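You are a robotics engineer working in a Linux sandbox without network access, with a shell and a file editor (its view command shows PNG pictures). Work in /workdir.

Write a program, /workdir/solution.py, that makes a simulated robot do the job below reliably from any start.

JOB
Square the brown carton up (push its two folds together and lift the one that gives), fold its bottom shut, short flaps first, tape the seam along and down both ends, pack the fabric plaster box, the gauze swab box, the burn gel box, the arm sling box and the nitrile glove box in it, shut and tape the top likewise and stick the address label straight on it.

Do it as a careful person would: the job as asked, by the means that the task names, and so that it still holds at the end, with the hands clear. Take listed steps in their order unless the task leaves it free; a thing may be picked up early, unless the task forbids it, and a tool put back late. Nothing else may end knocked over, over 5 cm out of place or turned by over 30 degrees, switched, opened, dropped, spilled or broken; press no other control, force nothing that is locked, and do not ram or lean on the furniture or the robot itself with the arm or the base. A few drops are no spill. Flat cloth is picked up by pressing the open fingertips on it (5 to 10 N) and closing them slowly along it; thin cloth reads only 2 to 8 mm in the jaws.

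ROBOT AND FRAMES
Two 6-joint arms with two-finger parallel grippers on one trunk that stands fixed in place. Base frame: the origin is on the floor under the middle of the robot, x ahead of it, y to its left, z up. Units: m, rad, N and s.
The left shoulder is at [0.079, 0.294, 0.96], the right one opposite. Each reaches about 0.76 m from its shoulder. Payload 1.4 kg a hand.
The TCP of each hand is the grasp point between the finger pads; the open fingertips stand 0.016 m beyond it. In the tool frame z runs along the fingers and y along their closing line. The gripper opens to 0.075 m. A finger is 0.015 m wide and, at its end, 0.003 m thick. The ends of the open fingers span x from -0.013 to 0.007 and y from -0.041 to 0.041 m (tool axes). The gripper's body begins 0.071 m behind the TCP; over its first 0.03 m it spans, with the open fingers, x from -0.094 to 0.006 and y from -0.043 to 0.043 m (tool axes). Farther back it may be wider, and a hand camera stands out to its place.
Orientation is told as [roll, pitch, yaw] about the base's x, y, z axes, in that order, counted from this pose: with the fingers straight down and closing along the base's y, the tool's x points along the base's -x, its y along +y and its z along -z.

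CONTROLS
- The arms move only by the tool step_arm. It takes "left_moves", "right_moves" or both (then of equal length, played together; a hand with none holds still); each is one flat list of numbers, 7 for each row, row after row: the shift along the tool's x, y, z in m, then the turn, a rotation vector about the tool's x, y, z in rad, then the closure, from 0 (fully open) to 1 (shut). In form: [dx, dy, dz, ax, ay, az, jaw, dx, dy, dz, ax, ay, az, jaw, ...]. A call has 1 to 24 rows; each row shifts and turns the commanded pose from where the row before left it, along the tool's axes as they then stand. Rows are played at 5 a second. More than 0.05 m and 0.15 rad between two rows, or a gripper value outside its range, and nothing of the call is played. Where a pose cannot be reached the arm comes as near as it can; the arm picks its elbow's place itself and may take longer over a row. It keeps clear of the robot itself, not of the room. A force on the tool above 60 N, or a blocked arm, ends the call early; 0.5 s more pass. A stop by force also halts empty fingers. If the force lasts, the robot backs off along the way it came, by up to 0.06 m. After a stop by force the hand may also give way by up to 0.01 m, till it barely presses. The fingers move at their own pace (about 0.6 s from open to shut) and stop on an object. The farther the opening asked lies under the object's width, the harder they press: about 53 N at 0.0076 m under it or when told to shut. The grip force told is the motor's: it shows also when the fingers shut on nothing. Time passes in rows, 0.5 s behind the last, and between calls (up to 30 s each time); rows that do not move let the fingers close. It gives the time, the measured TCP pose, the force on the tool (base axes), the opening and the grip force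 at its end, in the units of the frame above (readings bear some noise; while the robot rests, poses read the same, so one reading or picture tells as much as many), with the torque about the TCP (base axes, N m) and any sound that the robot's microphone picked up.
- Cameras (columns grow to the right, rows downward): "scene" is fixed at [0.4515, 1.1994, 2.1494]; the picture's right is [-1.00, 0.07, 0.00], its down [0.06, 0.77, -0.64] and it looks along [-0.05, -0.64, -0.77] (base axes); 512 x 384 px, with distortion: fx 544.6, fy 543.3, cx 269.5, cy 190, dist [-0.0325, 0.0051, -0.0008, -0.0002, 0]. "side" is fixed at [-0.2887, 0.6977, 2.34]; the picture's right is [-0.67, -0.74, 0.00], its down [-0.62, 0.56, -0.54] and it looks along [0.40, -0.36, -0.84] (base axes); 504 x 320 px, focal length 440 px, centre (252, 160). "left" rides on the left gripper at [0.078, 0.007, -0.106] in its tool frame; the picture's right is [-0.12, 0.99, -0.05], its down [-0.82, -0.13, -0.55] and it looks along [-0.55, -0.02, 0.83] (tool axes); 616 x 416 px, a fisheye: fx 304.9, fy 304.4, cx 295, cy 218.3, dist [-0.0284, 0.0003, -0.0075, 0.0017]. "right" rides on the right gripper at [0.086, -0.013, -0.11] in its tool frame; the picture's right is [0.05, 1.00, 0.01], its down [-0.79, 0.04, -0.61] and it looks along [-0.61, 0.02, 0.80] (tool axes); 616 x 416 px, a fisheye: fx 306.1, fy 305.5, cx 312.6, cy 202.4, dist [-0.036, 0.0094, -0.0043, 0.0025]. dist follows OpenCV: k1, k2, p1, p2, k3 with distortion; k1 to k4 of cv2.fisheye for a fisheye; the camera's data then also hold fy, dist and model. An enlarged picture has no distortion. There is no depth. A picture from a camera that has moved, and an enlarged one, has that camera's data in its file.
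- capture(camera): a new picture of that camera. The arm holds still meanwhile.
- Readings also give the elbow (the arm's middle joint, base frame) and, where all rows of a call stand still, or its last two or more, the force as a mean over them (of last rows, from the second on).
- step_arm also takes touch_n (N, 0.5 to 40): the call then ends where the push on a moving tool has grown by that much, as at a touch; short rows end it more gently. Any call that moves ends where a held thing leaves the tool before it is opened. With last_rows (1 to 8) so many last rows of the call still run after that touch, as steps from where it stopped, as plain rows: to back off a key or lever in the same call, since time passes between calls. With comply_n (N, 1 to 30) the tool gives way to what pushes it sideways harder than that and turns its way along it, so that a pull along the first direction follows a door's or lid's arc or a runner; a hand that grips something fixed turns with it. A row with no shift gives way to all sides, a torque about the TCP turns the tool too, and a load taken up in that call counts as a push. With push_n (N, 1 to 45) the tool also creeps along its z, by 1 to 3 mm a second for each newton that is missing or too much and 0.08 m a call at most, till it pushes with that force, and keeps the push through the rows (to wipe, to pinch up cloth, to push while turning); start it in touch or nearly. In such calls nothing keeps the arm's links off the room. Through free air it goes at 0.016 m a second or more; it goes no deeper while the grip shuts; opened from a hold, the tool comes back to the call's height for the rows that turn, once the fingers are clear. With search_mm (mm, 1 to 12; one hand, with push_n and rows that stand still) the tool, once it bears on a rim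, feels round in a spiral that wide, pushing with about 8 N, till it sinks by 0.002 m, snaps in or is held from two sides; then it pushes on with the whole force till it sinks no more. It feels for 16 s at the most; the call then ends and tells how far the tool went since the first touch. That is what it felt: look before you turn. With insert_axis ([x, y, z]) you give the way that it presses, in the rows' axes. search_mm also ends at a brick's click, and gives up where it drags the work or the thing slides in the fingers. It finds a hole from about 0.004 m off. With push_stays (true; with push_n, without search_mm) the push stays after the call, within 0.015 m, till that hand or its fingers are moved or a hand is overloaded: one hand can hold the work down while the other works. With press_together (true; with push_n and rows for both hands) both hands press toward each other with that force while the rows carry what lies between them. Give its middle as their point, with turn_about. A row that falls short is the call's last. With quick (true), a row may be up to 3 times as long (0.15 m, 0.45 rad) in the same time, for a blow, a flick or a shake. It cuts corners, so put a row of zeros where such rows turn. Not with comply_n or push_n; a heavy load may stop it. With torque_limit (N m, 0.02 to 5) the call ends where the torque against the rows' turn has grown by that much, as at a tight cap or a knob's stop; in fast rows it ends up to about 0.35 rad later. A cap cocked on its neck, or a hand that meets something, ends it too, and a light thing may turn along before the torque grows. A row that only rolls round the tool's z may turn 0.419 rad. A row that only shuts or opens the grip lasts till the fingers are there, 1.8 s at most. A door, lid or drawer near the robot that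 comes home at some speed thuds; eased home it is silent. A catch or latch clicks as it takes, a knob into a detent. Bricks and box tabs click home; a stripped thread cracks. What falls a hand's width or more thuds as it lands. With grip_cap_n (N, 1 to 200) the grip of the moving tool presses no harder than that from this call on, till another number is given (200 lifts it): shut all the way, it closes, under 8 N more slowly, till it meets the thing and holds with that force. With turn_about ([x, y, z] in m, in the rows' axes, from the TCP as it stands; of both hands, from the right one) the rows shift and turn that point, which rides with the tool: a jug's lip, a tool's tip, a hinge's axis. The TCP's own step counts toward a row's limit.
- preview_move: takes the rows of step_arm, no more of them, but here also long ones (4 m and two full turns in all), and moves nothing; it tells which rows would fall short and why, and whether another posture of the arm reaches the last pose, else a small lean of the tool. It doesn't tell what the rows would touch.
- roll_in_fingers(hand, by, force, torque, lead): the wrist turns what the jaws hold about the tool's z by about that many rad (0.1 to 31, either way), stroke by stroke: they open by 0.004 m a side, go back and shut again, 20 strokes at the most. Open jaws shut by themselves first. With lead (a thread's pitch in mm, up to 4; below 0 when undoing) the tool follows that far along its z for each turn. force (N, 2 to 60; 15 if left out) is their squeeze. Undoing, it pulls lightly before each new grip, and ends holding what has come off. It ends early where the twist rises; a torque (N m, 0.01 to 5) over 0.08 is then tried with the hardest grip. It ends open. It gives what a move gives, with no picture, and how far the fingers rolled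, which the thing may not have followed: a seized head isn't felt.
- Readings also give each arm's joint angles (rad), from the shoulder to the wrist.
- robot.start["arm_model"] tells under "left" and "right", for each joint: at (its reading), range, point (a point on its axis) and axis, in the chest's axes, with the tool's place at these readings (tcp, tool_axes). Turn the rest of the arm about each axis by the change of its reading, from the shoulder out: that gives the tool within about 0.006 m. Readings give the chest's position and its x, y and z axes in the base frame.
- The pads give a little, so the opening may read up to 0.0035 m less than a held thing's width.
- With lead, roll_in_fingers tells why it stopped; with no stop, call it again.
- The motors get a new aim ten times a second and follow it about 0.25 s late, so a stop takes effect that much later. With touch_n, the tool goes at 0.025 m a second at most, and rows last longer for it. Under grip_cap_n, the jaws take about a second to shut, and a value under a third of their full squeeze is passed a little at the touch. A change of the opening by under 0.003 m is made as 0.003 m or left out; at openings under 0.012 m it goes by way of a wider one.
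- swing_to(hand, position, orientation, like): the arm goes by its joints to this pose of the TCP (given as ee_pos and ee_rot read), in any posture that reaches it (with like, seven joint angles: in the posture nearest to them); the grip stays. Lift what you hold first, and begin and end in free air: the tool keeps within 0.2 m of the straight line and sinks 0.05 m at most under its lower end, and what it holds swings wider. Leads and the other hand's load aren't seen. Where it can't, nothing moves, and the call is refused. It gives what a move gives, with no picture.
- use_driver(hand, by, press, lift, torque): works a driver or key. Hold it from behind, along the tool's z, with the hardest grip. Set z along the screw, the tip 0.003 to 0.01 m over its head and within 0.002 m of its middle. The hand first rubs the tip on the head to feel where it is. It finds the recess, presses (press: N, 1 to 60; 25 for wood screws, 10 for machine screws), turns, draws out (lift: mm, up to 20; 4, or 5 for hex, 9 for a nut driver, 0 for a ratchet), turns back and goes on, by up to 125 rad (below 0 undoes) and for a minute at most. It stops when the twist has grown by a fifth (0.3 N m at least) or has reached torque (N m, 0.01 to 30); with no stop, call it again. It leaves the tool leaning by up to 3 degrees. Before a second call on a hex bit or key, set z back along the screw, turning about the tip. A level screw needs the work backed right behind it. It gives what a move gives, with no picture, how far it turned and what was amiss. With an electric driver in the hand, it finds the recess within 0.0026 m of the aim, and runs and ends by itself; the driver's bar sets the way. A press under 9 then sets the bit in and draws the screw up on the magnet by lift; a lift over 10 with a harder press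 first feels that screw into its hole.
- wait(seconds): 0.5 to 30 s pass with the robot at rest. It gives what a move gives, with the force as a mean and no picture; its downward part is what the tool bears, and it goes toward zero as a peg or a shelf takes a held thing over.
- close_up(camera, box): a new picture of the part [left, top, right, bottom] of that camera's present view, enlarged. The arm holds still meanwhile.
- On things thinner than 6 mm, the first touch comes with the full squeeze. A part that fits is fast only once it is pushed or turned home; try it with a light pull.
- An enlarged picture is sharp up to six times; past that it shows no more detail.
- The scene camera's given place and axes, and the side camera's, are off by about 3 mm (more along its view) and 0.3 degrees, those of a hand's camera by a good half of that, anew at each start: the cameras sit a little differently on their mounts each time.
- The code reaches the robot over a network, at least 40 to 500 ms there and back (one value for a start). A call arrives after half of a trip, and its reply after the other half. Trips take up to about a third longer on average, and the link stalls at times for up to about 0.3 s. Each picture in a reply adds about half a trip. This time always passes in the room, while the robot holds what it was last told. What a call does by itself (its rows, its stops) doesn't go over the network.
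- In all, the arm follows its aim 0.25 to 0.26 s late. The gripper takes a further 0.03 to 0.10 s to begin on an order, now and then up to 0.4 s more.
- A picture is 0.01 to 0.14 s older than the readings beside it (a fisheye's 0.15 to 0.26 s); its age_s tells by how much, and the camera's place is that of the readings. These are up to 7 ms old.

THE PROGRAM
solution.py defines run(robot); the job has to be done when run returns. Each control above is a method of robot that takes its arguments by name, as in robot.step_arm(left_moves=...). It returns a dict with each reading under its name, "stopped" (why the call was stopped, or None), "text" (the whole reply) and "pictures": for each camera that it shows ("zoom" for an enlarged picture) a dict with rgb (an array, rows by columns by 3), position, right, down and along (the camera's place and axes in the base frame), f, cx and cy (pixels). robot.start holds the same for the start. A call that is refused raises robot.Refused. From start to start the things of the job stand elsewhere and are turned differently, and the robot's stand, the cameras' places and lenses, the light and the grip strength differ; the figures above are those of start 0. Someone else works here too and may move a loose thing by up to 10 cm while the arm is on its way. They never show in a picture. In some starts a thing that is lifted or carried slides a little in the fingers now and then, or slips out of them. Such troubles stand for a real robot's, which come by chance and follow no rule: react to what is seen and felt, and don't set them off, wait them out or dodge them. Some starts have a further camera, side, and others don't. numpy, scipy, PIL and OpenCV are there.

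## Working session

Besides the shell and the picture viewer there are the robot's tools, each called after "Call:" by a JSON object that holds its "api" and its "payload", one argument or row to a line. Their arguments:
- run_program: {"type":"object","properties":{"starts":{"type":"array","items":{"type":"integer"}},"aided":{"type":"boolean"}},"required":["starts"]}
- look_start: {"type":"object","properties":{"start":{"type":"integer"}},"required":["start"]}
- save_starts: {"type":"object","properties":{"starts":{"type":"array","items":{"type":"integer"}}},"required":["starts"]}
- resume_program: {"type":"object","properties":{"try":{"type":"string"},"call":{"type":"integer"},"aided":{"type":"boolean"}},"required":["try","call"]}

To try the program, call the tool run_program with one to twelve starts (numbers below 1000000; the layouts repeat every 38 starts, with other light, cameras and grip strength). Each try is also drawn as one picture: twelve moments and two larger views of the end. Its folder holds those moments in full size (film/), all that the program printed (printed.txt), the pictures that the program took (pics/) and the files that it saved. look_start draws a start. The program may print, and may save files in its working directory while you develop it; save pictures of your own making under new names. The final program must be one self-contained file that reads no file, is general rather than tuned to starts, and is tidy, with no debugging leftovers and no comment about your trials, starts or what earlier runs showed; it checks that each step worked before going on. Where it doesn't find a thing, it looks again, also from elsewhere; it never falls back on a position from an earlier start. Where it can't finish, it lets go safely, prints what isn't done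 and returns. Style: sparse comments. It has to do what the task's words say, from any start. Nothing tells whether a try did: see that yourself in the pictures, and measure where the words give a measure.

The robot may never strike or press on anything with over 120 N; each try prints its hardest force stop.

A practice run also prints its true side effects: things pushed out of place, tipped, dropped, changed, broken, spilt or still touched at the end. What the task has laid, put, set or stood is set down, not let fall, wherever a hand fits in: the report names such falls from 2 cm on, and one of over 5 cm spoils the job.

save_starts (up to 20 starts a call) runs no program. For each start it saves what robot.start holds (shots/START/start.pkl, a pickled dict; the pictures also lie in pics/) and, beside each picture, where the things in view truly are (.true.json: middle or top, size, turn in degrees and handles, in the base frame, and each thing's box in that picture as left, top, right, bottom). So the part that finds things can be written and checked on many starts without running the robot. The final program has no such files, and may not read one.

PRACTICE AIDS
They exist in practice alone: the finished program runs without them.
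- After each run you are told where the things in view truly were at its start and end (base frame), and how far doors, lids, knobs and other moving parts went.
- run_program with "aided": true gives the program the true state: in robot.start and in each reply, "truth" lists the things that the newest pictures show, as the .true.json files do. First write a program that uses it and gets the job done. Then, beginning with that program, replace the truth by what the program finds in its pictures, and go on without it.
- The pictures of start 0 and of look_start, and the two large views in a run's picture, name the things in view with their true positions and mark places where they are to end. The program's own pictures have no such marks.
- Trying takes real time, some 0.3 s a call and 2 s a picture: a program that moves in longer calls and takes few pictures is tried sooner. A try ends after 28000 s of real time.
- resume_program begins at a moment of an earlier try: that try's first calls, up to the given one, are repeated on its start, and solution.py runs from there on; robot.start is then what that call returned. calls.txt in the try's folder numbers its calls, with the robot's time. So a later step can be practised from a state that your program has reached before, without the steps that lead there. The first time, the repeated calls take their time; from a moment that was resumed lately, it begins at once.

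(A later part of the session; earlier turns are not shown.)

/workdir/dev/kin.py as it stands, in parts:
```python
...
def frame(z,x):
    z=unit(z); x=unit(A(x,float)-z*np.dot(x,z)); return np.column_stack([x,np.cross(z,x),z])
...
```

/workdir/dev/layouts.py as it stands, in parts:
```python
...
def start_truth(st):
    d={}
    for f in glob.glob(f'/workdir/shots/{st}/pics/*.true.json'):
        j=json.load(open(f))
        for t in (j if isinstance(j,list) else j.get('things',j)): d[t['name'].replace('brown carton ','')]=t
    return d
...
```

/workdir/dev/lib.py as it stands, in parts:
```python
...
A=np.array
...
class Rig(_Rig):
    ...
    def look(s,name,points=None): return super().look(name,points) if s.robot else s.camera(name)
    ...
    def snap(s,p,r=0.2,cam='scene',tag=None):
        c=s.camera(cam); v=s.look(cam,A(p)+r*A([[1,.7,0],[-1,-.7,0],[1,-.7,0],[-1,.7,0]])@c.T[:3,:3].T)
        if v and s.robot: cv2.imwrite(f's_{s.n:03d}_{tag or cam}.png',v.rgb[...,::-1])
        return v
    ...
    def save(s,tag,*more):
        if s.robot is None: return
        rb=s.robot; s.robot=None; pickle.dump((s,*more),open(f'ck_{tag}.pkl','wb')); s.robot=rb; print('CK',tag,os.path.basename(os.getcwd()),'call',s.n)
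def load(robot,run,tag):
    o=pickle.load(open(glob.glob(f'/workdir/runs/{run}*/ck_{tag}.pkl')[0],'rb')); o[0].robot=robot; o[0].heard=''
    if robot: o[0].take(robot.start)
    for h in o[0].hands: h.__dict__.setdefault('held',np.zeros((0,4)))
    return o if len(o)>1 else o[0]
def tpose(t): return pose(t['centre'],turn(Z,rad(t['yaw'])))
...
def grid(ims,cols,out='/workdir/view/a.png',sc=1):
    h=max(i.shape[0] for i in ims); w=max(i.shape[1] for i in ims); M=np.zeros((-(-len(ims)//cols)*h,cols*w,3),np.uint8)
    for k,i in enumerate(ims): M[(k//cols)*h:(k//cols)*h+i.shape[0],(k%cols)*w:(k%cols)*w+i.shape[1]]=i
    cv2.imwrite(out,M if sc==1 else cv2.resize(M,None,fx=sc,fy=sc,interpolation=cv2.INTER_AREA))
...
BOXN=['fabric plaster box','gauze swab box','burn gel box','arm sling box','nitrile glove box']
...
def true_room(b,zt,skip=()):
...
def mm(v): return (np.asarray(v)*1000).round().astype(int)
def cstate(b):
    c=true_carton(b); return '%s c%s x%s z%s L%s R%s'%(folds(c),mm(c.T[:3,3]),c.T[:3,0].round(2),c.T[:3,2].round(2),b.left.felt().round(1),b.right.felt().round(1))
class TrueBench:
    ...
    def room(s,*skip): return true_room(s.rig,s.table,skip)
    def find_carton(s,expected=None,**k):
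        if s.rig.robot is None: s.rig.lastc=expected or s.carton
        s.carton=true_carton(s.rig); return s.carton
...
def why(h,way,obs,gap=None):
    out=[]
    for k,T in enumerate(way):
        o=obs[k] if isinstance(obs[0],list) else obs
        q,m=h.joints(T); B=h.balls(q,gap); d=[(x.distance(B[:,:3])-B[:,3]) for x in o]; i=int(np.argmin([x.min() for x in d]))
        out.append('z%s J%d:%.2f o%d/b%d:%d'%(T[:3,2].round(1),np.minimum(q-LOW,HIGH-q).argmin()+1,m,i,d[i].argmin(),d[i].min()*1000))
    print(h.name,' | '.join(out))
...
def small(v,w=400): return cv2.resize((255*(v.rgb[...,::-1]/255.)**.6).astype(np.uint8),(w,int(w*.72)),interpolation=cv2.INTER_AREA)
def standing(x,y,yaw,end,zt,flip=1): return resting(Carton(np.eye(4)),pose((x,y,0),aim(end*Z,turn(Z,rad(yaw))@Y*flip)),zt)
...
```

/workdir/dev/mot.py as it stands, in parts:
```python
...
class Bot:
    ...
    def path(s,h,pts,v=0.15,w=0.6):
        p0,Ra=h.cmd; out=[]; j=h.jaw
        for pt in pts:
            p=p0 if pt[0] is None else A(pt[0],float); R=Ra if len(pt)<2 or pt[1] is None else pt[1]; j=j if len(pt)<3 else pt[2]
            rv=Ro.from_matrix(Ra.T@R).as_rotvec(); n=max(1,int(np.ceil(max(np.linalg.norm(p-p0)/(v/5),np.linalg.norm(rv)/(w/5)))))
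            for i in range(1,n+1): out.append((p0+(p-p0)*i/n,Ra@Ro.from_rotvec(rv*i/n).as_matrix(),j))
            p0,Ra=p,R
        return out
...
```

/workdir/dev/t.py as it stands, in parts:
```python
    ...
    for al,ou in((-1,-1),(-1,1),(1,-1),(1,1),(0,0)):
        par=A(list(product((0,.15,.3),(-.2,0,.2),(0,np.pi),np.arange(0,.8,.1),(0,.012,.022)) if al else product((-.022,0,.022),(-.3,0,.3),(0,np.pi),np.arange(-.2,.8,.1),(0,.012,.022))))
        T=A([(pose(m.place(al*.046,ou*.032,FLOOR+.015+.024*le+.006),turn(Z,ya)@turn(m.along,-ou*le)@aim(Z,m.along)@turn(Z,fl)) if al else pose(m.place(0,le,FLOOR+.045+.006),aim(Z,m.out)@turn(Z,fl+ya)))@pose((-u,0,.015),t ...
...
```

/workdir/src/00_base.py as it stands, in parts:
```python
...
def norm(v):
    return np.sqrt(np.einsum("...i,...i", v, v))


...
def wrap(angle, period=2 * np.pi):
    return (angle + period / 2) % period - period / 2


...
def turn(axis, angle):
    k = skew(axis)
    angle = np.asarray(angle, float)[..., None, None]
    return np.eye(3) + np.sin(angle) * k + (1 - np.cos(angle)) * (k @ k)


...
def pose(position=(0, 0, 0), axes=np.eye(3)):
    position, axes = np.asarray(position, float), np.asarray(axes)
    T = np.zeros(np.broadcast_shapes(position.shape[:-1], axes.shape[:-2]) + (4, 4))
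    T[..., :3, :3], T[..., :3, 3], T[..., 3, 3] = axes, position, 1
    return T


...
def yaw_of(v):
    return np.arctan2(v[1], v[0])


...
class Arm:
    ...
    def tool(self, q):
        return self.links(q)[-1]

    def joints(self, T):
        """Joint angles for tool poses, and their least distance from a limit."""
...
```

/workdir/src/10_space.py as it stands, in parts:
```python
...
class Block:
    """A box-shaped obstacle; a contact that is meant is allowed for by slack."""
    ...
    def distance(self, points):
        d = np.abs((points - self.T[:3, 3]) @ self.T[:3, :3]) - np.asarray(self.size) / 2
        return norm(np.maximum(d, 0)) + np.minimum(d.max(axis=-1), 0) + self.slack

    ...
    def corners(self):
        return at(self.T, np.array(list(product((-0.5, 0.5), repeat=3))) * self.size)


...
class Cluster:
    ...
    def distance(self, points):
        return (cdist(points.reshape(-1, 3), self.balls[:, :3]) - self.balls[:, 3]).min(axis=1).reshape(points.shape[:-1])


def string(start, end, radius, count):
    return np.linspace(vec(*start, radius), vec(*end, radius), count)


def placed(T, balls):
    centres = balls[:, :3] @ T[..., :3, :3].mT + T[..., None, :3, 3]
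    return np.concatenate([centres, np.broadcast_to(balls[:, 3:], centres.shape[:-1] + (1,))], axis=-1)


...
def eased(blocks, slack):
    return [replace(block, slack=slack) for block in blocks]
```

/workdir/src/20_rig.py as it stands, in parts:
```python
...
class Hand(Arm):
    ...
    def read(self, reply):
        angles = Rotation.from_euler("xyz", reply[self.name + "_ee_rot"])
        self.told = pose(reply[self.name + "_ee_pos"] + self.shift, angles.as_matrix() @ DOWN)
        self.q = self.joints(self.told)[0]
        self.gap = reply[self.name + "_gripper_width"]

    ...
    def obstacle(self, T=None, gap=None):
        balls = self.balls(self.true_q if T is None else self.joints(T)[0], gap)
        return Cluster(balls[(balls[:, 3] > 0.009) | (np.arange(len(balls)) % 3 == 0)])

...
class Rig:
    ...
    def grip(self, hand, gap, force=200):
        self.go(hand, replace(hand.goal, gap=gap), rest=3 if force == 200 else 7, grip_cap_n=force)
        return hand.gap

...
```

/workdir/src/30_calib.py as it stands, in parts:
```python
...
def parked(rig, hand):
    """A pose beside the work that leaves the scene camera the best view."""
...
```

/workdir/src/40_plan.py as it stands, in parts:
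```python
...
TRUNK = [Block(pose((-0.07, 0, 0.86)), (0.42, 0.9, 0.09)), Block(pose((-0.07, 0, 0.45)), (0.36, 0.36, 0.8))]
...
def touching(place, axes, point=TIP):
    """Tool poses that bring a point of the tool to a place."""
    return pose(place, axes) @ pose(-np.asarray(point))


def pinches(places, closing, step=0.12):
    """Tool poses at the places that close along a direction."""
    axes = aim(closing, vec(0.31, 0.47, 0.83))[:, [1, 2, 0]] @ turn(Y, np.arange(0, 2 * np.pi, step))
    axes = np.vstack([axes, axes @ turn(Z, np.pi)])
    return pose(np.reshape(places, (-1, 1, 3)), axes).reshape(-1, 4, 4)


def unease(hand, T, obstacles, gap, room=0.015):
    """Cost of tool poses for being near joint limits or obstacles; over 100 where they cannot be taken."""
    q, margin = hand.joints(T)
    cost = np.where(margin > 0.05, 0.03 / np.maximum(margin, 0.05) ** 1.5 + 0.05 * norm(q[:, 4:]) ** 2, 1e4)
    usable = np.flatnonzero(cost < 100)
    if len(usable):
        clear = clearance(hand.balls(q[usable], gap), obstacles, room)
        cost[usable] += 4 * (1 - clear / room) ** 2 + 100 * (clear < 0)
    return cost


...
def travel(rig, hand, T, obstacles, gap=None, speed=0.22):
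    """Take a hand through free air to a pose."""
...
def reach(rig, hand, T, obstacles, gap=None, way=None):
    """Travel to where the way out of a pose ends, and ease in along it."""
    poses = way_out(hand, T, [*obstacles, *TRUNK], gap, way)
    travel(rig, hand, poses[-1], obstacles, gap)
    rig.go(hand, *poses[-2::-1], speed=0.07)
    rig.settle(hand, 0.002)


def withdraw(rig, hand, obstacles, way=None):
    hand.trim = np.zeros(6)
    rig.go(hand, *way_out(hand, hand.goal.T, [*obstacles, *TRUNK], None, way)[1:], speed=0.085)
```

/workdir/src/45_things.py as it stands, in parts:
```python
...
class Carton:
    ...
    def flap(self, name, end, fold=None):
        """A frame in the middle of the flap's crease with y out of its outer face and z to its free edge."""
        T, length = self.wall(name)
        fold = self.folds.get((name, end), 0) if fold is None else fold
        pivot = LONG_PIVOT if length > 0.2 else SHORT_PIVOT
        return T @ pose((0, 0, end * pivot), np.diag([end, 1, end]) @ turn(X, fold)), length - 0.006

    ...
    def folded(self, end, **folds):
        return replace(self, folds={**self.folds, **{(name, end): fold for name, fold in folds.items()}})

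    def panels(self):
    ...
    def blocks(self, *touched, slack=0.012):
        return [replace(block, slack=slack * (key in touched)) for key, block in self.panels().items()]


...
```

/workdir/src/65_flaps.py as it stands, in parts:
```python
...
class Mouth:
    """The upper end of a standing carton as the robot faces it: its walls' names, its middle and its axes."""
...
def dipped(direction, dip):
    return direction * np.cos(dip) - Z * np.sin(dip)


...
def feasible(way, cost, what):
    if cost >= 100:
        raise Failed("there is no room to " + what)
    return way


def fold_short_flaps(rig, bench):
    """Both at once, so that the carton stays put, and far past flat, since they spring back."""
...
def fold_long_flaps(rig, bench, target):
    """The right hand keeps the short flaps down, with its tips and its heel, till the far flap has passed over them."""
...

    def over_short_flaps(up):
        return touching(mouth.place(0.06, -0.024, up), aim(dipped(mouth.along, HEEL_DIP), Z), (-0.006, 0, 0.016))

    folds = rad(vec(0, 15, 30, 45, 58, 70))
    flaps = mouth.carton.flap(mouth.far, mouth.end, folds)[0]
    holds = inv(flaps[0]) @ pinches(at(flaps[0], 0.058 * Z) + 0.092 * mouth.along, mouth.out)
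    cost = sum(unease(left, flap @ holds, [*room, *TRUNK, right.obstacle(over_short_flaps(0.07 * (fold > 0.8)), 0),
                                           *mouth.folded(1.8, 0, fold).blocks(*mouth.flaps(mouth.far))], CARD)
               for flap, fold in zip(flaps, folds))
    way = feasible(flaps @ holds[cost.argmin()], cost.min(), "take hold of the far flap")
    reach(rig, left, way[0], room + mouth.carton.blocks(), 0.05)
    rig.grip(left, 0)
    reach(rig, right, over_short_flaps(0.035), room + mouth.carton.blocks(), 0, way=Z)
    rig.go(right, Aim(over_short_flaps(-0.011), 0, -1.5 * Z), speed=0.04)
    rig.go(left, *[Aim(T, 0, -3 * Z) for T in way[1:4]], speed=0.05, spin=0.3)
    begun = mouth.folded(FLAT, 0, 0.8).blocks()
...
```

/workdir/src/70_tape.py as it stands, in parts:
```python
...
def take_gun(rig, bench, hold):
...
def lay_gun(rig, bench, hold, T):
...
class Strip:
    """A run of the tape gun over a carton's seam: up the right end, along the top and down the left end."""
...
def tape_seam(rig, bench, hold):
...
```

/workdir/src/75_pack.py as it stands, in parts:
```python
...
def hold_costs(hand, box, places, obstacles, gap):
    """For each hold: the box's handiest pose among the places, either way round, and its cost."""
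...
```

```bash
cd /workdir && sed -i 's/np.arange(0,.8,.1),(0,.012,.022)/np.arange(-.9,.8,.1),(-.022,-.012,0,.012,.022)/; s/np.arange(-.2,.8,.1),(0,.012,.022)/np.arange(-.9,.8,.1),(-.022,0,.022)/' dev/t.py && python3 dev/t.py
```

```text
(0.445, -0.043, 22)
  l 7 cam [0.3, 0.0, -0.8, -0.02] | 7 motor [0.3, 0.2, -0.9, -0.02] | -3 stick [0.15, 0.0, -0.4, 0.02] | -3 stick [0.15, 0.0, -0.4, 0.02] | 4 palm [-0.02, 0.0, -0.2, 0.02]
  r -5 stick [0.15, -0.2, -0.3, 0.01] | 4 cam [0.3, 0.2, 0.3, -0.02] | -2 fing [0.15, -0.2, -0.7, -0.02] | 7 motor [0.3, -0.2, -0.9, -0.02] | 8 stick [-0.02, 0.0, -0.0, 0.02]
(0.42, -0.04, 10)
  l 7 cam [0.3, 0.0, -0.8, -0.02] | 7 cam [0.3, 0.0, -0.8, -0.02] | -3 stick [0.15, 0.0, -0.4, 0.02] | -3 stick [0.15, 0.0, -0.4, 0.02] | 8 stick [-0.02, 0.0, -0.0, 0.02]
  r -3 stick [0.15, 0.0, -0.4, 0.02] | -1 cam [0.3, 0.0, 0.2, -0.02] | 2 j5 [0.3, -0.2, -0.7, -0.02] | 7 motor [0.3, -0.2, -0.9, -0.02] | 8 stick [-0.02, 0.0, -0.0, 0.02]
(0.38, -0.04, 10)
  l 7 cam [0.3, 0.0, -0.8, -0.02] | 7 cam [0.3, 0.0, -0.8, -0.02] | -3 stick [0.15, 0.0, -0.4, 0.02] | -3 stick [0.15, 0.0, -0.4, 0.02] | 8 stick [-0.02, 0.0, -0.0, 0.02]
  r -3 stick [0.15, 0.0, -0.4, 0.02] | -2 fing [0.15, 0.2, -0.4, 0.01] | 3 fing [0.3, -0.2, -0.7, -0.02] | 7 motor [0.3, -0.2, -0.9, -0.02] | 8 stick [-0.02, 0.0, -0.0, 0.02]
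(0.42, 0, 0)
  l 3 fing [0.3, 0.0, -0.6, -0.01] | 7 arm [0.3, 0.2, -0.9, -0.02] | -3 stick [0.15, 0.0, -0.4, 0.02] | -3 stick [0.15, 0.0, -0.4, 0.02] | 8 stick [-0.02, 0.0, -0.0, 0.02]
  r -3 stick [0.15, 0.0, -0.4, 0.02] | -3 stick [0.15, 0.0, -0.4, 0.02] | 3 j5 [0.3, 0.0, -0.8, -0.02] | 7 cam [0.3, 0.0, -0.8, -0.02] | 8 stick [-0.02, 0.0, -0.0, 0.02]
(0.48, -0.04, 10)
  l 7 cam [0.3, 0.0, -0.8, -0.02] | 7 cam [0.3, 0.0, -0.8, -0.02] | -3 stick [0.15, 0.0, -0.4, 0.02] | -3 stick [0.15, 0.0, -0.4, 0.02] | -1 stick [0.0, -0.3, -0.4, 0.02]
  r -4 j5 [0.15, 0.0, -0.4, 0.02] | 1 cam [0.3, 0.2, -0.8, -0.01] | 0 fing [0.15, 0.0, -0.6, -0.01] | 7 motor [0.3, -0.2, -0.9, -0.02] | 8 stick [-0.02, 0.0, -0.0, 0.02]
```

```bash
cd /workdir && cat dev/layouts.py && cat > dev/t.py <<'E'
import sys; sys.path.insert(0,'/workdir/dev')
from lib import *
from layouts import start_truth
b,w,G,g0=load(None,'075_start30','upright'); L,R=b.hands
for s in range(38):
    b.T=start_truth(s); zt=np.median([b.T[n]['foot_top_z'][0] for n in BOXN if n in b.T]); o=[]
    for n in BOXN:
        if n not in b.T: o.append('?'); continue
        box=Block(tpose(b.T[n]),A(b.T[n]['size'])); room=true_room(b,zt,(n,)); room=eased(room[:1],.01)+room[1:]
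        c=[hold_costs(h,box,box.T,room,min(box.size[1]+.016,.075))[1].min() for h in b.hands]; k=np.argmin(c); h=b.hands[int(box.T[1,3]<0)]; d=box.T[:3,3]-h.base
        o.append('LR'[k] if c[k]<100 else '[%s %d r=%.2f rel=%d y=%.2f]'%(n[:5],c[k],norm(d[:2]),np.degrees(wrap(yaw_of(box.T[:3,0])-yaw_of(d),np.pi)),box.T[1,3]))
    print(s,' '.join(o), {round(b.T[n]['size'][2],2) for n in BOXN if n in b.T}-{.02,.03,.04} or '')
E
python3 dev/t.py
```

```text
from lib import *
def start_truth(st):
    d={}
    for f in glob.glob(f'/workdir/shots/{st}/pics/*.true.json'):
        j=json.load(open(f))
        for t in (j if isinstance(j,list) else j.get('things',j)): d[t['name'].replace('brown carton ','')]=t
    return d
class Fake: pass
def layout(st):
    b=Fake(); b.T=start_truth(st); b.fresh=[t['name'] for t in b.T.values()]
    try: c=true_carton(b,False)
    except Exception as e: c=None
    return b.T,c
if __name__=='__main__':
    ims=[]
    for st in range(38):
        T,c=layout(st); im=np.full((150,270,3),255,np.uint8)
        P=lambda p:(A([(0.65-A(p)[...,1])*200,(0.85-A(p)[...,0])*200]).T).astype(np.int32)
        def box(T4,size,col): cv2.fillPoly(im,[P(at(T4,A([[-.5,-.5,0],[.5,-.5,0],[.5,.5,0],[-.5,.5,0]])*size))],col)
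        if c:
            for bl in c.blocks(): cv2.fillPoly(im,[cv2.convexHull(P(bl.corners))],(120,160,200))
        for n,col in zip(BOXN+['label feeder','address label','carton leaflet'],[(0,128,255),(150,150,150),(0,0,255),(160,160,0),(200,0,150),(0,0,0),(200,255,200),(230,230,230)]):
            if n in T: box(tpose(T[n]),A(T[n]['size']),col)
        if 'red tape gun' in T:
            G=tpose(T['red tape gun']); box(G@pose((-.09,-.017,0)),A([.127,.023,0]),(0,0,150)); cv2.circle(im,tuple(P(at(G,(.029,.008,0)))),11,(0,0,150),-1); box(G@pose((.11,-.035,0)),A([.08,.05,0]),(0,0,150))
        for y in(.3,-.3): cv2.circle(im,tuple(P([.06,y])),96,(0,200,0),1)
        cv2.putText(im,str(st),(2,12),0,.45,(0,0,0),1); im[-1]=0; im[:,-1]=0; ims.append(im)
    grid(ims,5)
0 L L R [arm s 10000 r=0.65 rel=-76 y=-0.36] L 
1 R L L [arm s 141 r=0.58 rel=-60 y=-0.47] L 
2 L L R R L 
3 L L R L R 
4 L R L L R 
5 L L L R R 
6 L R L L R 
7 L L R R R 
8 R [gauze 10000 r=0.66 rel=-75 y=-0.48] L L L 
9 L L R L R 
10 L L [burn  110 r=0.67 rel=-39 y=-0.27] L R 
11 L L R L R 
12 L L R L R 
13 L L R L R 
14 L L L R R 
15 R L L L [nitri 10000 r=0.57 rel=78 y=-0.33] 
16 L R L [arm s 10000 r=0.59 rel=71 y=-0.35] L 
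17 L L L R R 
18 L R L R L 
19 L L R L R 
20 L L L R R 
21 L R R L L 
22 L R L R L 
23 L R L L R 
24 L L R R L 
25 L L R L R 
26 R L L [arm s 10000 r=0.70 rel=-64 y=-0.25] L 
27 L R L L R 
28 L L R L R 
29 L [gauze 129 r=0.66 rel=-46 y=-0.24] L R L 
30 R L L L R 
31 R L L L R 
32 L L R L R 
33 L R L L R 
34 R R L L L 
35 R L R L L 
36 L L R L R 
37 L L L R [nitri 110 r=0.61 rel=11 y=-0.32] 
```

```bash
cd /workdir && cat > src/75_pack.py <<'E'


# ---------------------------------------------------------------- the boxes

BOX_GRIP, FLOOR = 9.0, -0.0965
HALF_TURNS = pose(axes=turn(Z, vec(0, np.pi)))
QUARTERS = list(product((-1, 1), repeat=2))


def box_holds(box):
    """Tool poses that hold a box across its width, in the box's frame."""
    return np.array([pose((along * box.size[0], 0, box.size[2] / 2 - 0.003), turn(Y, tilt) @ DOWN)
                     for along, tilt in product((0, 0.14, 0.28), np.arange(-8, 4) * 0.15)])


def box_balls(box):
    radius = box.size[2] / 2
    x, y, _ = np.maximum(box.size / 2 - 0.8 * radius, 0)
    return np.vstack([string((-x, side, 0), (x, side, 0), radius, 3) for side in (-y, y)])


def hold_costs(hand, box, places, obstacles, gap):
    """For each hold: the box's handiest pose among the places, either way round, and its cost."""
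    places, holds = (np.reshape(places, (-1, 1, 4, 4)) @ HALF_TURNS).reshape(-1, 4, 4), box_holds(box)
    cost = unease(hand, places[:, None] @ holds, obstacles + TRUNK, gap)
    cost += 20 * (1 - places[:, 2, 2, None]) + 25 * holds[:, 0, 3] + holds[:, 0, 2] ** 2
    return places[cost.argmin(axis=0)], cost.min(axis=0)


def taking(hand, box, obstacles):
    return hold_costs(hand, box, box.T, eased(obstacles[:1], 0.01) + obstacles[1:], OPEN_WIDTH)


def laying(hand, box, mouth, slot, packed):
    """The same for one quarter of the carton's floor or, for (0, 0), across the middle on top of the packed boxes."""
    along, out = slot
    up = FLOOR + box.size[2] / 2 + (0 if along else max(other.size[2] for other in packed))
    place = mouth.place(along * (box.size[0] / 2 + 0.009), out * 0.032, up)
    if along:
        places = [pose(place + 0.024 * lean * Z, turn(Z, yaw) @ turn(mouth.along, -out * lean) @ aim(Z, mouth.along))
                  for lean, yaw in product((0.15, 0.3), (0, -0.15, 0.15))]
    else:
        places = [pose(place + off * mouth.out, aim(Z, mouth.out)) for off in (0, -0.022, 0.022)]
    walls = [block for key, block in mouth.carton.panels().items() if key[1] != BOTTOM]
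    return hold_costs(hand, box, places, eased(walls, 0.004) + eased(packed, 0.015), box.size[1] + 0.006)


def free_spots(obstacles, radius, step=0.025):
    """Places on the table top, which is the first obstacle, with so much room around them."""
    top = obstacles[0]
    height = top.corners[:, 2].max()
    spots = np.array(list(product(np.arange(0.2, 0.7, step), np.arange(-0.75, 0.75, step), [height])))
    spots = spots[np.all(np.abs(at(inv(top.T), spots))[:, :2] < vec(*top.size[:2]) / 2 - radius, axis=1)]
    return spots[np.min([block.distance(spots + 0.02 * Z) for block in obstacles[1:]], axis=0) > radius]


def restage(rig, box, wanted, obstacles, taken=()):
    """How to lay a box on a free spot from which it can be taken with one of the wanted hands and holds."""
    spots = free_spots([*obstacles, *taken], box.size[0] / 2 + 0.018) + box.size[2] / 2 * Z
    places = pose(spots[:, None], turn(Z, np.arange(24) * np.pi / 12)).reshape(-1, 4, 4)
    holds, best = box_holds(box), (np.inf,)
    around = eased(obstacles[:1], 0.02) + obstacles[1:] + TRUNK
    for hand, (other, hold) in product(rig.hands, wanted):
        starts, costs = taking(hand, box, obstacles)
        usable = [k for k in np.argsort(costs)[:10] if costs[k] < 100]
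        if usable and len(places):
            ends = places[:, None] @ HALF_TURNS
            ahead = 3 * norm(places[:, :3, 3] - box.T[:3, 3]) + unease(other, places @ hold, [], None)
            near = np.flatnonzero(ahead < np.quantile(ahead, 0.2))
            near = near[np.argsort(ahead[near] + unease(hand, ends[near, :, None] @ holds[usable], [], None).min(axis=(1, 2)))[:240:4]]
            cost = unease(hand, ends[near, :, None] @ holds[usable], around, OPEN_WIDTH, 0.025) + costs[usable]
            cost += (ahead[near] + unease(other, places[near] @ hold, [*around, *taken], OPEN_WIDTH, 0.025))[:, None, None]
            n, side, k = np.unravel_index(cost.argmin(), cost.shape)
            if cost.min() < best[0]:
                best = (cost.min(), hand, holds[usable[k]], starts[usable[k]], ends[near[n], side])
    return best[1:], best[0]


def shift_box(rig, bench, name, hand, hold, start, end):
    box = bench.boxes[name]
    around = bench.room(name) + bench.carton.blocks()
    make_way(rig, rig.other(hand), around + [box])
    reach(rig, hand, start @ hold, around + [box], OPEN_WIDTH)
    print(name, rig.grip(hand, 0, BOX_GRIP), box.size)
    hand.held = placed(inv(hold), box_balls(box))
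    withdraw(rig, hand, around, way=Z)
    reach(rig, hand, end @ hold, around, way=Z)
    rig.grip(hand, min(hand.gap + 0.009, OPEN_WIDTH))
    hand.held = np.zeros((0, 4))
    bench.boxes[name] = replace(box, T=end)
    withdraw(rig, hand, around + [bench.boxes[name]], way=Z)


def pack(rig, bench):
    loose, packed, slots = list(bench.boxes), [], QUARTERS
    while loose:
        mouth, plans = Mouth(bench.find_carton()), []
        for name, hand in product(loose, rig.hands):
            box = bench.boxes[name]
            starts, first = taking(hand, box, bench.room(name) + mouth.carton.blocks())
            for slot in slots or [(0, 0)]:
                ends, second = laying(hand, box, mouth, slot, [bench.boxes[other] for other in packed])
                k = np.argmin(np.minimum(first, 12) + second)
                cost = min(first[k], 12) + second[k] + 20 * (first.min() > 100) + 100 * box.size[1]
                plans.append((cost, name, slot, first[k] < 12, hand, box_holds(box)[k], starts[k], ends[k]))
        cost, name, slot, direct, *how = min(plans, key=lambda plan: plan[0])
        print(name, slot, how[0].name, direct, round(cost, 1))
        feasible(how, cost, "pack the " + name)
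        if direct:
            shift_box(rig, bench, name, *how)
            loose.remove(name)
            packed.append(name)
            slots = [other for other in slots if other != slot]
        else:
            how = restage(rig, bench.boxes[name], [how[:2]], bench.room(name) + mouth.carton.blocks())
            shift_box(rig, bench, name, *feasible(*how, "turn the " + name))
E
python3 - <<'E'
s=open('/workdir/src/40_plan.py').read()
s=s.replace('''0.05 * norm(q[:, 4:]) ** 2, 1e4)
    usable = np.flatnonzero(cost < 100)
    if len(usable):''','''0.05 * norm(q[..., 4:]) ** 2, 1e4)
    usable = cost < 100
    if obstacles and usable.any():''')
s+='''

def make_way(rig, hand, obstacles):
    if norm((hand.goal.T - hand.park)[:3, 3]) > 0.01:
        travel(rig, hand, hand.park, obstacles)
'''
open('/workdir/src/40_plan.py','w').write(s)
s=open('/workdir/dev/lib.py').read()
s=s.replace("h.__dict__.setdefault('held',np.zeros((0,4)))","h.__dict__.setdefault('held',np.zeros((0,4))); hasattr(h,'park') or setattr(h,'park',parked(o[0],h))")
open('/workdir/dev/lib.py','w').write(s)
E
cd /workdir; time dev/dry
```

```text
burn gel box (-1, 1) left True 5.6
burn gel box 0.0 [0.091 0.033 0.029]
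nitrile glove box (1, 1) right True 7.9
nitrile glove box 0.0 [0.077 0.046 0.031]
arm sling box (-1, -1) left True 8.3
arm sling box 0.0 [0.077 0.05  0.029]
gauze swab box (1, -1) right True 10.6
gauze swab box 0.0 [0.067 0.052 0.036]
fabric plaster box (0, 0) right True 113.4Traceback (most recent call last):
  File "<string>", line 1, in <module>
    import sys; sys.path.insert(0,'/workdir'); import solution; solution.run(None)
                                                                ~~~~~~~~~~~~^^^^^^
  File "/workdir/solution.py", line 7, in run
    pack(b,w)
    ~~~~^^^^^
  File "/workdir/src/75_pack.py", line 108, in pack
    feasible(how, cost, "pack the " + name)
    ~~~~~~~~^^^^^^^^^^^^^^^^^^^^^^^^^^^^^^^
  File "/workdir/src/65_flaps.py", line 46, in feasible
    raise Failed("there is no room to " + what)
lib.Failed: there is no room to pack the fabric plaster box

real	0m6.776s
user	0m6.911s
sys	0m0.051s
```

```bash
cd /workdir && sed -i 's/product((0, 0.14, 0.28), np.arange(-8, 4)/product((0, 0.14, 0.28, -0.22), np.arange(-8, 4)/; s/25 \* holds\[:, 0, 3\]/25 * np.abs(holds[:, 0, 3])/' src/75_pack.py && cat > solution.py <<'E'
import sys; sys.path.insert(0,'/workdir/dev')
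from lib import *
import lib
def run(robot):
    b,w,G,g0=load(robot,'075_start30','upright'); L,R=b.hands; c=w.carton; w.room()
    ims=[]; grip=b.grip
    def g(h,gap,force=200):
        if robot and len(h.held): ims.append(small(b.snap(w.carton.T[:3,3],.22),330)); print('  miss',mm(h.miss),cstate(b)[29:])
        return grip(h,gap,force)
    b.grip=g
    def sb(rig,bench,name,*a):
        shift_box(rig,bench,name,*a)
        if robot: ims.append(small(b.look(a[0].name),330)); print('  ',mm(a[-1][:3,3]),b.T[name]['centre'],b.T[name]['tilt'],b.T[name]['yaw'],cstate(b)[29:70]); grid(ims,5)
    lib.shift_box=sb
    pack(b,w); del b.grip
    b.save('packed',w,G,g0)
E
dev/dry
```

```text
burn gel box (-1, 1) left True 5.6
burn gel box 0.0 [0.091 0.033 0.029]
nitrile glove box (1, 1) right True 7.9
nitrile glove box 0.0 [0.077 0.046 0.031]
arm sling box (-1, -1) left True 8.3
arm sling box 0.0 [0.077 0.05  0.029]
gauze swab box (1, -1) right True 10.6
gauze swab box 0.0 [0.067 0.052 0.036]
fabric plaster box (0, 0) right False 19.4
fabric plaster box 0.0 [0.082 0.048 0.025]
fabric plaster box (0, 0) right True 7.9
fabric plaster box 0.0 [0.082 0.048 0.025]
```

Call:
{"api": "resume_program", "payload": {
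  "try": "075_start30",
  "call": 477,
  "aided": true
}}

```text
start 30: the program ran to its end; ended at 765 s after 131 calls; force stops 0; side effects: none; picture: runs/076_start30/film.png
truly, at the start (base frame, m): brown carton middle [0.361, -0.005, 0.746], turned -88.0 degrees; fabric plaster box middle [0.604, -0.515, 0.756], turned -148.0 degrees; brown carton inside top [0.317, -0.007, 0.823], turned -88.0 degrees; gauze swab box middle [0.336, 0.217, 0.762], turned -99.0 degrees; burn gel box middle [0.359, 0.325, 0.758], turned -162.0 degrees; arm sling box middle [0.453, 0.254, 0.758], turned -43.0 degrees; nitrile glove box middle [0.254, -0.473, 0.759], turned 69.0 degrees; address label middle [0.66, 0.171, 0.819], turned -98.0 degrees; red tape gun middle [0.393, -0.344, 0.773], turned -47.0 degrees; brown carton right bottom flap middle [0.282, -0.192, 0.748], turned to -0.0 degrees (shut 90.0, open 0.0); brown carton right wall middle [0.367, -0.19, 0.748], turned to 2.0 degrees (shut 90.0, open 0.0); brown carton back bottom flap middle [0.277, -0.157, 0.754], turned to 0.0 degrees (shut 90.0, open 0.0); brown carton back wall middle [0.366, -0.155, 0.754], turned to 178.0 degrees (shut 90.0, open 0.0); brown carton back top flap middle [0.455, -0.152, 0.754], turned to 0.0 degrees (shut 90.0, open 0.0)
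truly, at the end (base frame, m): brown carton middle [0.513, -0.013, 0.796], turned -68.0 degrees; fabric plaster box middle [0.428, -0.055, 0.795], turned -163.0 degrees; brown carton inside top [0.442, -0.041, 0.751], turned -68.0 degrees; gauze swab box middle [0.402, -0.012, 0.77], turned -78.0 degrees; burn gel box middle [0.496, -0.074, 0.765], turned 111.0 degrees; arm sling box middle [0.43, -0.093, 0.765], turned -55.0 degrees; nitrile glove box middle [0.459, 0.016, 0.766], turned -64.0 degrees; address label middle [0.66, 0.171, 0.819], turned -98.0 degrees; brown carton back top flap middle [0.371, -0.074, 0.885], turned to -1.0 degrees (shut 90.0, open 0.0); brown carton back wall middle [0.372, -0.074, 0.796], turned to 91.6 degrees (shut 90.0, open 0.0); brown carton left top flap middle [0.401, 0.061, 0.881], turned to -0.0 degrees (shut 90.0, open 0.0); brown carton front top flap middle [0.513, -0.013, 0.885], turned to 0.8 degrees (shut 90.0, open 0.0); brown carton right top flap middle [0.484, -0.147, 0.881], turned to 0.0 degrees (shut 90.0, open 0.0); brown carton back bottom flap middle [0.407, -0.059, 0.745], turned to 90.2 degrees (shut 90.0, open 0.0); brown carton left wall middle [0.401, 0.061, 0.796], turned to 88.4 degrees (shut 90.0, open 0.0); brown carton right wall middle [0.484, -0.147, 0.796], turned to 88.4 degrees (shut 90.0, open 0.0)
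truly, parts that move: brown carton right bottom flap turns from 90 (shut) to 0 (open) degrees: -0 at the start, -0 to 90 on the way, 89.9 at the end; brown carton right wall turns from 90 (shut) to 0 (open) degrees: 2 at the start, 2 to 88.5 on the way, 88.4 at the end; brown carton back bottom flap turns from 90 (shut) to 0 (open) degrees: 0 at the start, 0 to 90.3 on the way, 90.2 at the end; brown carton back wall turns from 90 (shut) to 0 (open) degrees: 178 at the start, 91.5 to 178 on the way, 91.6 at the end; brown carton back top flap turns from 90 (shut) to 0 (open) degrees: 0 at the start, -7.2 to 1.5 on the way, -1 at the end; brown carton left top flap turns from 90 (shut) to 0 (open) degrees: 0 at the start, 0 to 0 on the way, -0 at the end; brown carton left wall turns from 90 (shut) to 0 (open) degrees: 88.5 at the start, 88.4 to 88.5 on the way, 88.4 at the end; brown carton left bottom flap turns from 90 (shut) to 0 (open) degrees: 90 at the start, 89.9 to 90 on the way, 89.9 at the end
burn gel box (-1, 1) left True 5.6
burn gel box 0.0316 [0.091 0.033 0.029]
  miss [ 1 -1  2]  c[445 -43 796] x[ 0.38 -0.93  0.  ] z[-0.  0.  1.] L[ 0.1 -0.3 -1. ] R[-0.2  0.1  0.6]
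   [496 -83 770] [0.5, -0.075, 0.765] 0 112.0  c[445 -43 796] x[ 0.38 -0.93 -0.  ] z[0.
nitrile glove box (1, 1) right True 7.9
nitrile glove box 0.0449 [0.077 0.046 0.031]
  miss [ 0 -1  2]  c[445 -43 796] x[ 0.38 -0.93  0.  ] z[-0. -0.  1.] L[ 0.  -0.3 -0.6] R[-0.1  0.1 -0.6]
   [458  11 771] [0.46, 0.015, 0.766] 0 -67.0  c[447 -41 796] x[ 0.36 -0.93  0.  ] z[0.
arm sling box (-1, -1) left True 8.3
arm sling box 0.049 [0.077 0.05  0.029]
  miss [0 1 1]  c[447 -40 796] x[ 0.36 -0.93  0.  ] z[0. 0. 1.] L[ 0.3 -0.7 -0.7] R[-0.3  0.2  1.2]
   [435 -98 773] [0.434, -0.092, 0.765] 0 -56.0  c[447 -40 796] x[ 0.36 -0.93 -0.  ] z[-0
gauze swab box (1, -1) right True 10.6
gauze swab box 0.0493 [0.067 0.052 0.036]
  miss [ 1  0 -2]  c[447 -40 796] x[ 0.36 -0.93 -0.  ] z[0. 0. 1.] L[ 0.1  0.2 -1.8] R[ 0.4  0.4 -0.2]
   [403 -14 773] [0.401, -0.01, 0.769] 0 -78.0  c[442 -41 796] x[ 0.37 -0.93 -0.  ] z[-0
fabric plaster box (0, 0) right False 19.4
fabric plaster box 0.0459 [0.082 0.048 0.025]
  miss [-1  1  0]  c[442 -41 796] x[ 0.37 -0.93 -0.  ] z[-0. -0.  1.] L[ 0.1  0.2 -1.8] R[-0.9  0.2  1.7]
   [ 425 -300  756] [0.427, -0.299, 0.756] 0 150.0  c[442 -41 796] x[ 0.37 -0.93 -0.  ] z[-0
fabric plaster box (0, 0) right True 7.9
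fabric plaster box 0.0456 [0.082 0.048 0.025]
  miss [1 0 0]  c[442 -41 796] x[ 0.37 -0.93 -0.  ] z[ 0. -0.  1.] L[ 0.1  0.2 -1.8] R[ 0.1  0.1 -1.6]
   [422 -51 800] [0.428, -0.055, 0.795] 7 -163.0  c[442 -41 796] x[ 0.37 -0.93 -0.  ] z[-0
CK packed 076_start30 call 608
```

View /workdir/view/a.png

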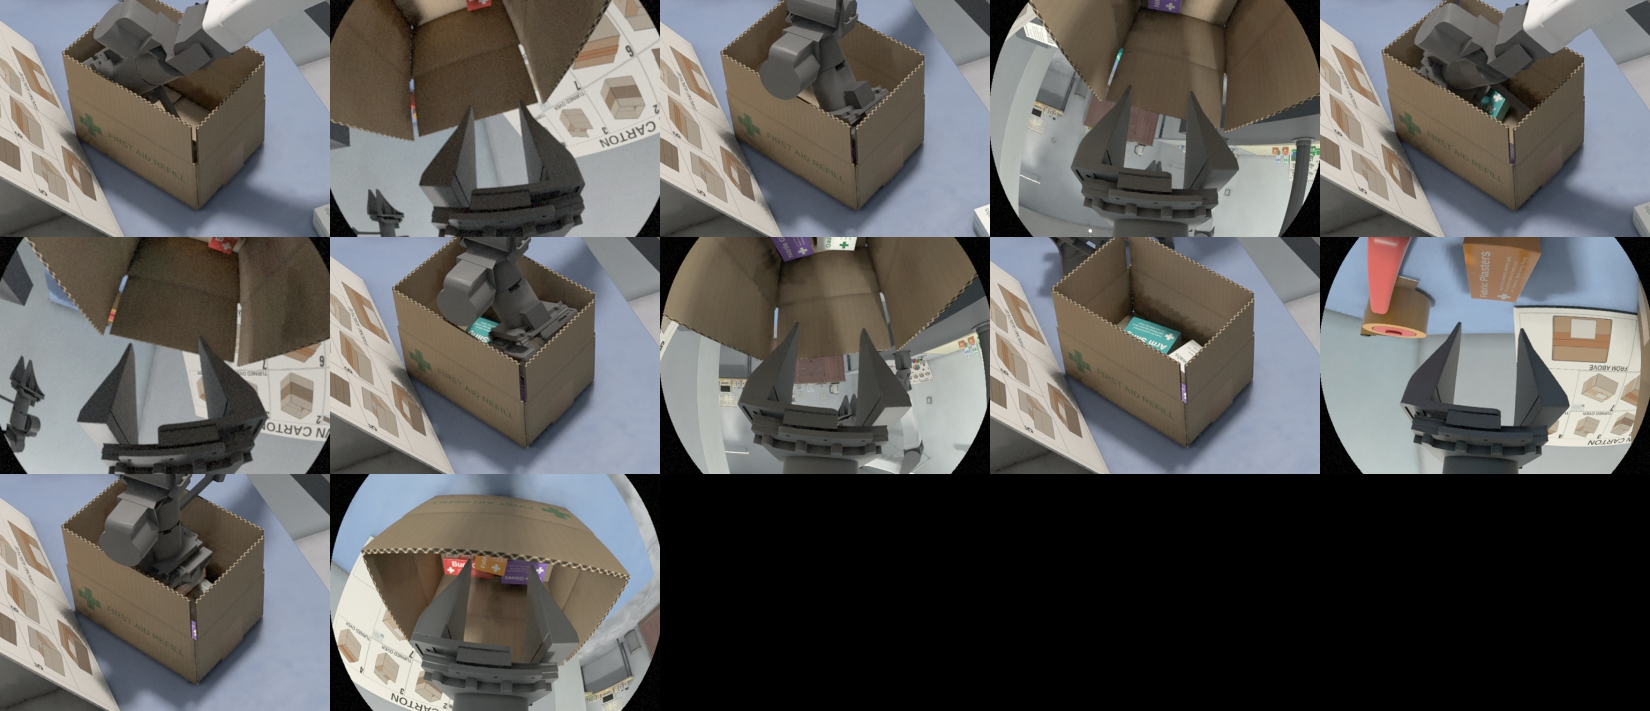

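```bash
cd /workdir
cat > solution.py <<'E'
import sys; sys.path.insert(0,'/workdir/dev')
from lib import *
import lib
def run(robot):
    b,w,G,g0=load(robot,'076_start30','packed'); L,R=b.hands; c=w.carton; w.room()
    for h in b.hands: make_way(b,h,w.room()+c.blocks())
    ims=[]
    def st(t): print(t,cstate(b)); robot and ims.append(small(b.snap(w.carton.T[:3,3],.25),330)); robot and grid(ims,5)
    fold_short_flaps(b,w); st('short'); b.save('short',w,G,g0)
    fold_long_flaps(b,w,standing(.43,-.07,35,TOP,w.table,-1).T); st('long')
    travel(b,L,L.tool(ASIDE),w.room()+w.carton.blocks())
    spot=w.gun; take_gun(b,w,G); b.save('gun',w,G,g0)
    roll=Strip.roll
    def r(s,*a): ok=roll(s,*a); print('roll',a[0],ok,b.n); st(''); return ok
    Strip.roll=r
    tape_seam(b,w,G); st('taped')
    lay_gun(b,w,G,spot)
    b.save('taped',w,G,g0)
E
dev/dry
```

```text
short sh=88 bb=90 fb=90 lb=89 rb=89 lt=77 rt=77 c[442 -41 796] x[ 0.37 -0.93 -0.  ] z[-0. -0.  1.] L[ 0. -0. -0.] R[-0. -0.  0.]Traceback (most recent call last):
  File "<string>", line 1, in <module>
    import sys; sys.path.insert(0,'/workdir'); import solution; solution.run(None)
                                                                ~~~~~~~~~~~~^^^^^^
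  File "/workdir/solution.py", line 10, in run
    fold_long_flaps(b,w,standing(.43,-.07,35,TOP,w.table,-1).T); st('long')
    ~~~~~~~~~~~~~~~^^^^^^^^^^^^^^^^^^^^^^^^^^^^^^^^^^^^^^^^^^^^
  File "/workdir/src/65_flaps.py", line 102, in fold_long_flaps
    way = feasible(flaps @ holds[cost.argmin()], cost.min(), "take hold of the far flap")
  File "/workdir/src/65_flaps.py", line 46, in feasible
    raise Failed("there is no room to " + what)
lib.Failed: there is no room to take hold of the far flap
```

```bash
cd /workdir && cat dev/t_map.py | head -30; cat > dev/t.py <<'E'
import sys; sys.path.insert(0,'/workdir/dev')
from lib import *
b,w,G,g0=load(None,'076_start30','packed'); left,right=b.hands
mouth, room = Mouth(w.carton), w.room()
def over_short_flaps(up): return touching(mouth.place(0.06, -0.024, up), aim(dipped(mouth.along, HEEL_DIP), Z), (-0.006, 0, 0.016))
print(right.joints(over_short_flaps(0)))
folds = rad(vec(0, 15, 30, 45, 58, 70))
flaps = mouth.carton.flap(mouth.far, mouth.end, folds)[0]
holds = inv(flaps[0]) @ pinches(at(flaps[0], 0.058 * Z) + 0.092 * mouth.along, mouth.out)
obs=[[*room, *TRUNK, right.obstacle(over_short_flaps(0.07 * (fold > 0.8)), 0),*mouth.folded(1.8, 0, fold).blocks(*mouth.flaps(mouth.far))] for fold in folds]
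cost = sum(unease(left, flap @ holds, o, CARD) for flap, o in zip(flaps, obs))
print(len(room))
for k in np.argsort(cost)[:4]: print(cost[k]); why(left,flaps@holds[k],obs,CARD)
E
python3 dev/t.py
```

```text
import sys; sys.path.insert(0,'/workdir/dev')
from lib import *
import io,contextlib
class B:
    table=.742
    def room(s,*k): return [Block(pose((0.75,0,s.table-0.05)),(1.0,2,0.1))]
    def find_carton(s,e): s.carton=e; return e
def standing(x,y,yaw,end):
    return resting(Carton(np.eye(4)),pose((x,y,0),aim(end*Z,turn(Z,yaw)@Y)),.742)
def one(x,y,yaw,end):
    r=''
    for f in (fold_short_flaps,fold_long_flaps):
        b,_=load(None,'043_start30','up')
        for h in b.hands: b.swing(h,parked(b,h))
        w=B(); w.carton=standing(x,y,rad(yaw),end)
        if f is fold_long_flaps: w.carton=Mouth(w.carton).folded(1.4,0,0)
        o=io.StringIO()
        try:
            with contextlib.redirect_stdout(o): f(b,w)
            r+='!' if 'limit' in o.getvalue() else '+'
        except Failed as e: e=str(e); r+='s' if 'short' in e else 'p' if 'hold' in e else 'e' if 'long' in e else 'L' if 'left' in e else 'R'
    return r
end=int(sys.argv[1]); ys=(.04,-.03,-.1,-.17)
print('end',end,ys,'yaw 20,32,45,58')
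for x in (.54,.48,.42,.36): print(x,' | '.join(' '.join(one(x,y,yaw,end) for y in ys) for yaw in(20,32,45,58)),flush=True)
(array([ 0.4  ,  0.757,  1.555,  0.812, -0.733,  1.597]), np.float64(0.4622659281849495))
14
222.62141206086199
left z[ 0.3 -0.7 -0.6] J5:0.92 o19/b54:11 | z[ 0.4 -0.6 -0.6] J3:1.00 o19/b54:11 | z[ 0.6 -0.6 -0.6] J3:0.78 o19/b54:11 | z[ 0.7 -0.5 -0.5] J3:0.60 o25/b73:8 | z[ 0.8 -0.5 -0.3] J3:0.50 o25/b73:-5 | z[ 0.8 -0.5 -0.2] J4:0.14 o25/b68:-11
234.64782075369646
left z[ 0.3 -0.6 -0.7] J5:1.01 o19/b48:11 | z[ 0.4 -0.6 -0.7] J3:1.10 o16/b72:11 | z[ 0.6 -0.5 -0.6] J3:0.87 o16/b77:8 | z[ 0.7 -0.4 -0.5] J3:0.68 o25/b73:6 | z[ 0.8 -0.4 -0.4] J3:0.56 o25/b73:-13 | z[ 0.9 -0.4 -0.3] J4:0.26 o25/b78:-15
551.1326001975236
left z[ 0.2 -0.5 -0.8] J4:0.93 o19/b59:11 | z[ 0.4 -0.5 -0.8] J3:1.21 o16/b72:-1 | z[ 0.6 -0.4 -0.7] J3:0.96 o16/b77:-4 | z[ 0.7 -0.3 -0.6] J3:0.76 o16/b82:-5 | z[ 0.9 -0.3 -0.4] J3:0.64 o25/b73:-13 | z[ 0.9 -0.3 -0.3] J4:0.39 o25/b87:-16
592.1800557287263
left z[ 0.1 -0.2 -1. ] J4:0.42 o19/b53:11 | z[ 0.3 -0.2 -0.9] J4:0.77 o16/b72:-8 | z[ 0.5 -0.1 -0.8] J4:1.07 o16/b87:-16 | z[ 0.7  0.  -0.7] J5:0.97 o16/b82:-12 | z[ 0.9  0.1 -0.5] J5:0.75 o25/b87:-18 | z[ 0.9  0.1 -0.3] J5:0.58 o25/b87:-26
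```

```bash
cd /workdir && python3 - <<'E'
s=open('/workdir/src/65_flaps.py').read()
s=s.replace("*mouth.folded(1.8, 0, fold).blocks(*mouth.flaps(mouth.far))], CARD)","*mouth.folded(1.8, -0.25 * (fold > 0.8), fold).blocks(*mouth.flaps(mouth.far))], CARD)")
open('/workdir/src/65_flaps.py','w').write(s)
E
dev/dry
```

```text
short sh=88 bb=90 fb=90 lb=89 rb=89 lt=77 rt=77 c[442 -41 796] x[ 0.37 -0.93 -0.  ] z[-0. -0.  1.] L[ 0. -0. -0.] R[-0. -0.  0.]Traceback (most recent call last):
  File "<string>", line 1, in <module>
    import sys; sys.path.insert(0,'/workdir'); import solution; solution.run(None)
                                                                ~~~~~~~~~~~~^^^^^^
  File "/workdir/solution.py", line 10, in run
    fold_long_flaps(b,w,standing(.43,-.07,35,TOP,w.table,-1).T); st('long')
    ~~~~~~~~~~~~~~~^^^^^^^^^^^^^^^^^^^^^^^^^^^^^^^^^^^^^^^^^^^^
  File "/workdir/src/65_flaps.py", line 102, in fold_long_flaps
    way = feasible(flaps @ holds[cost.argmin()], cost.min(), "take hold of the far flap")
  File "/workdir/src/65_flaps.py", line 46, in feasible
    raise Failed("there is no room to " + what)
lib.Failed: there is no room to take hold of the far flap
```

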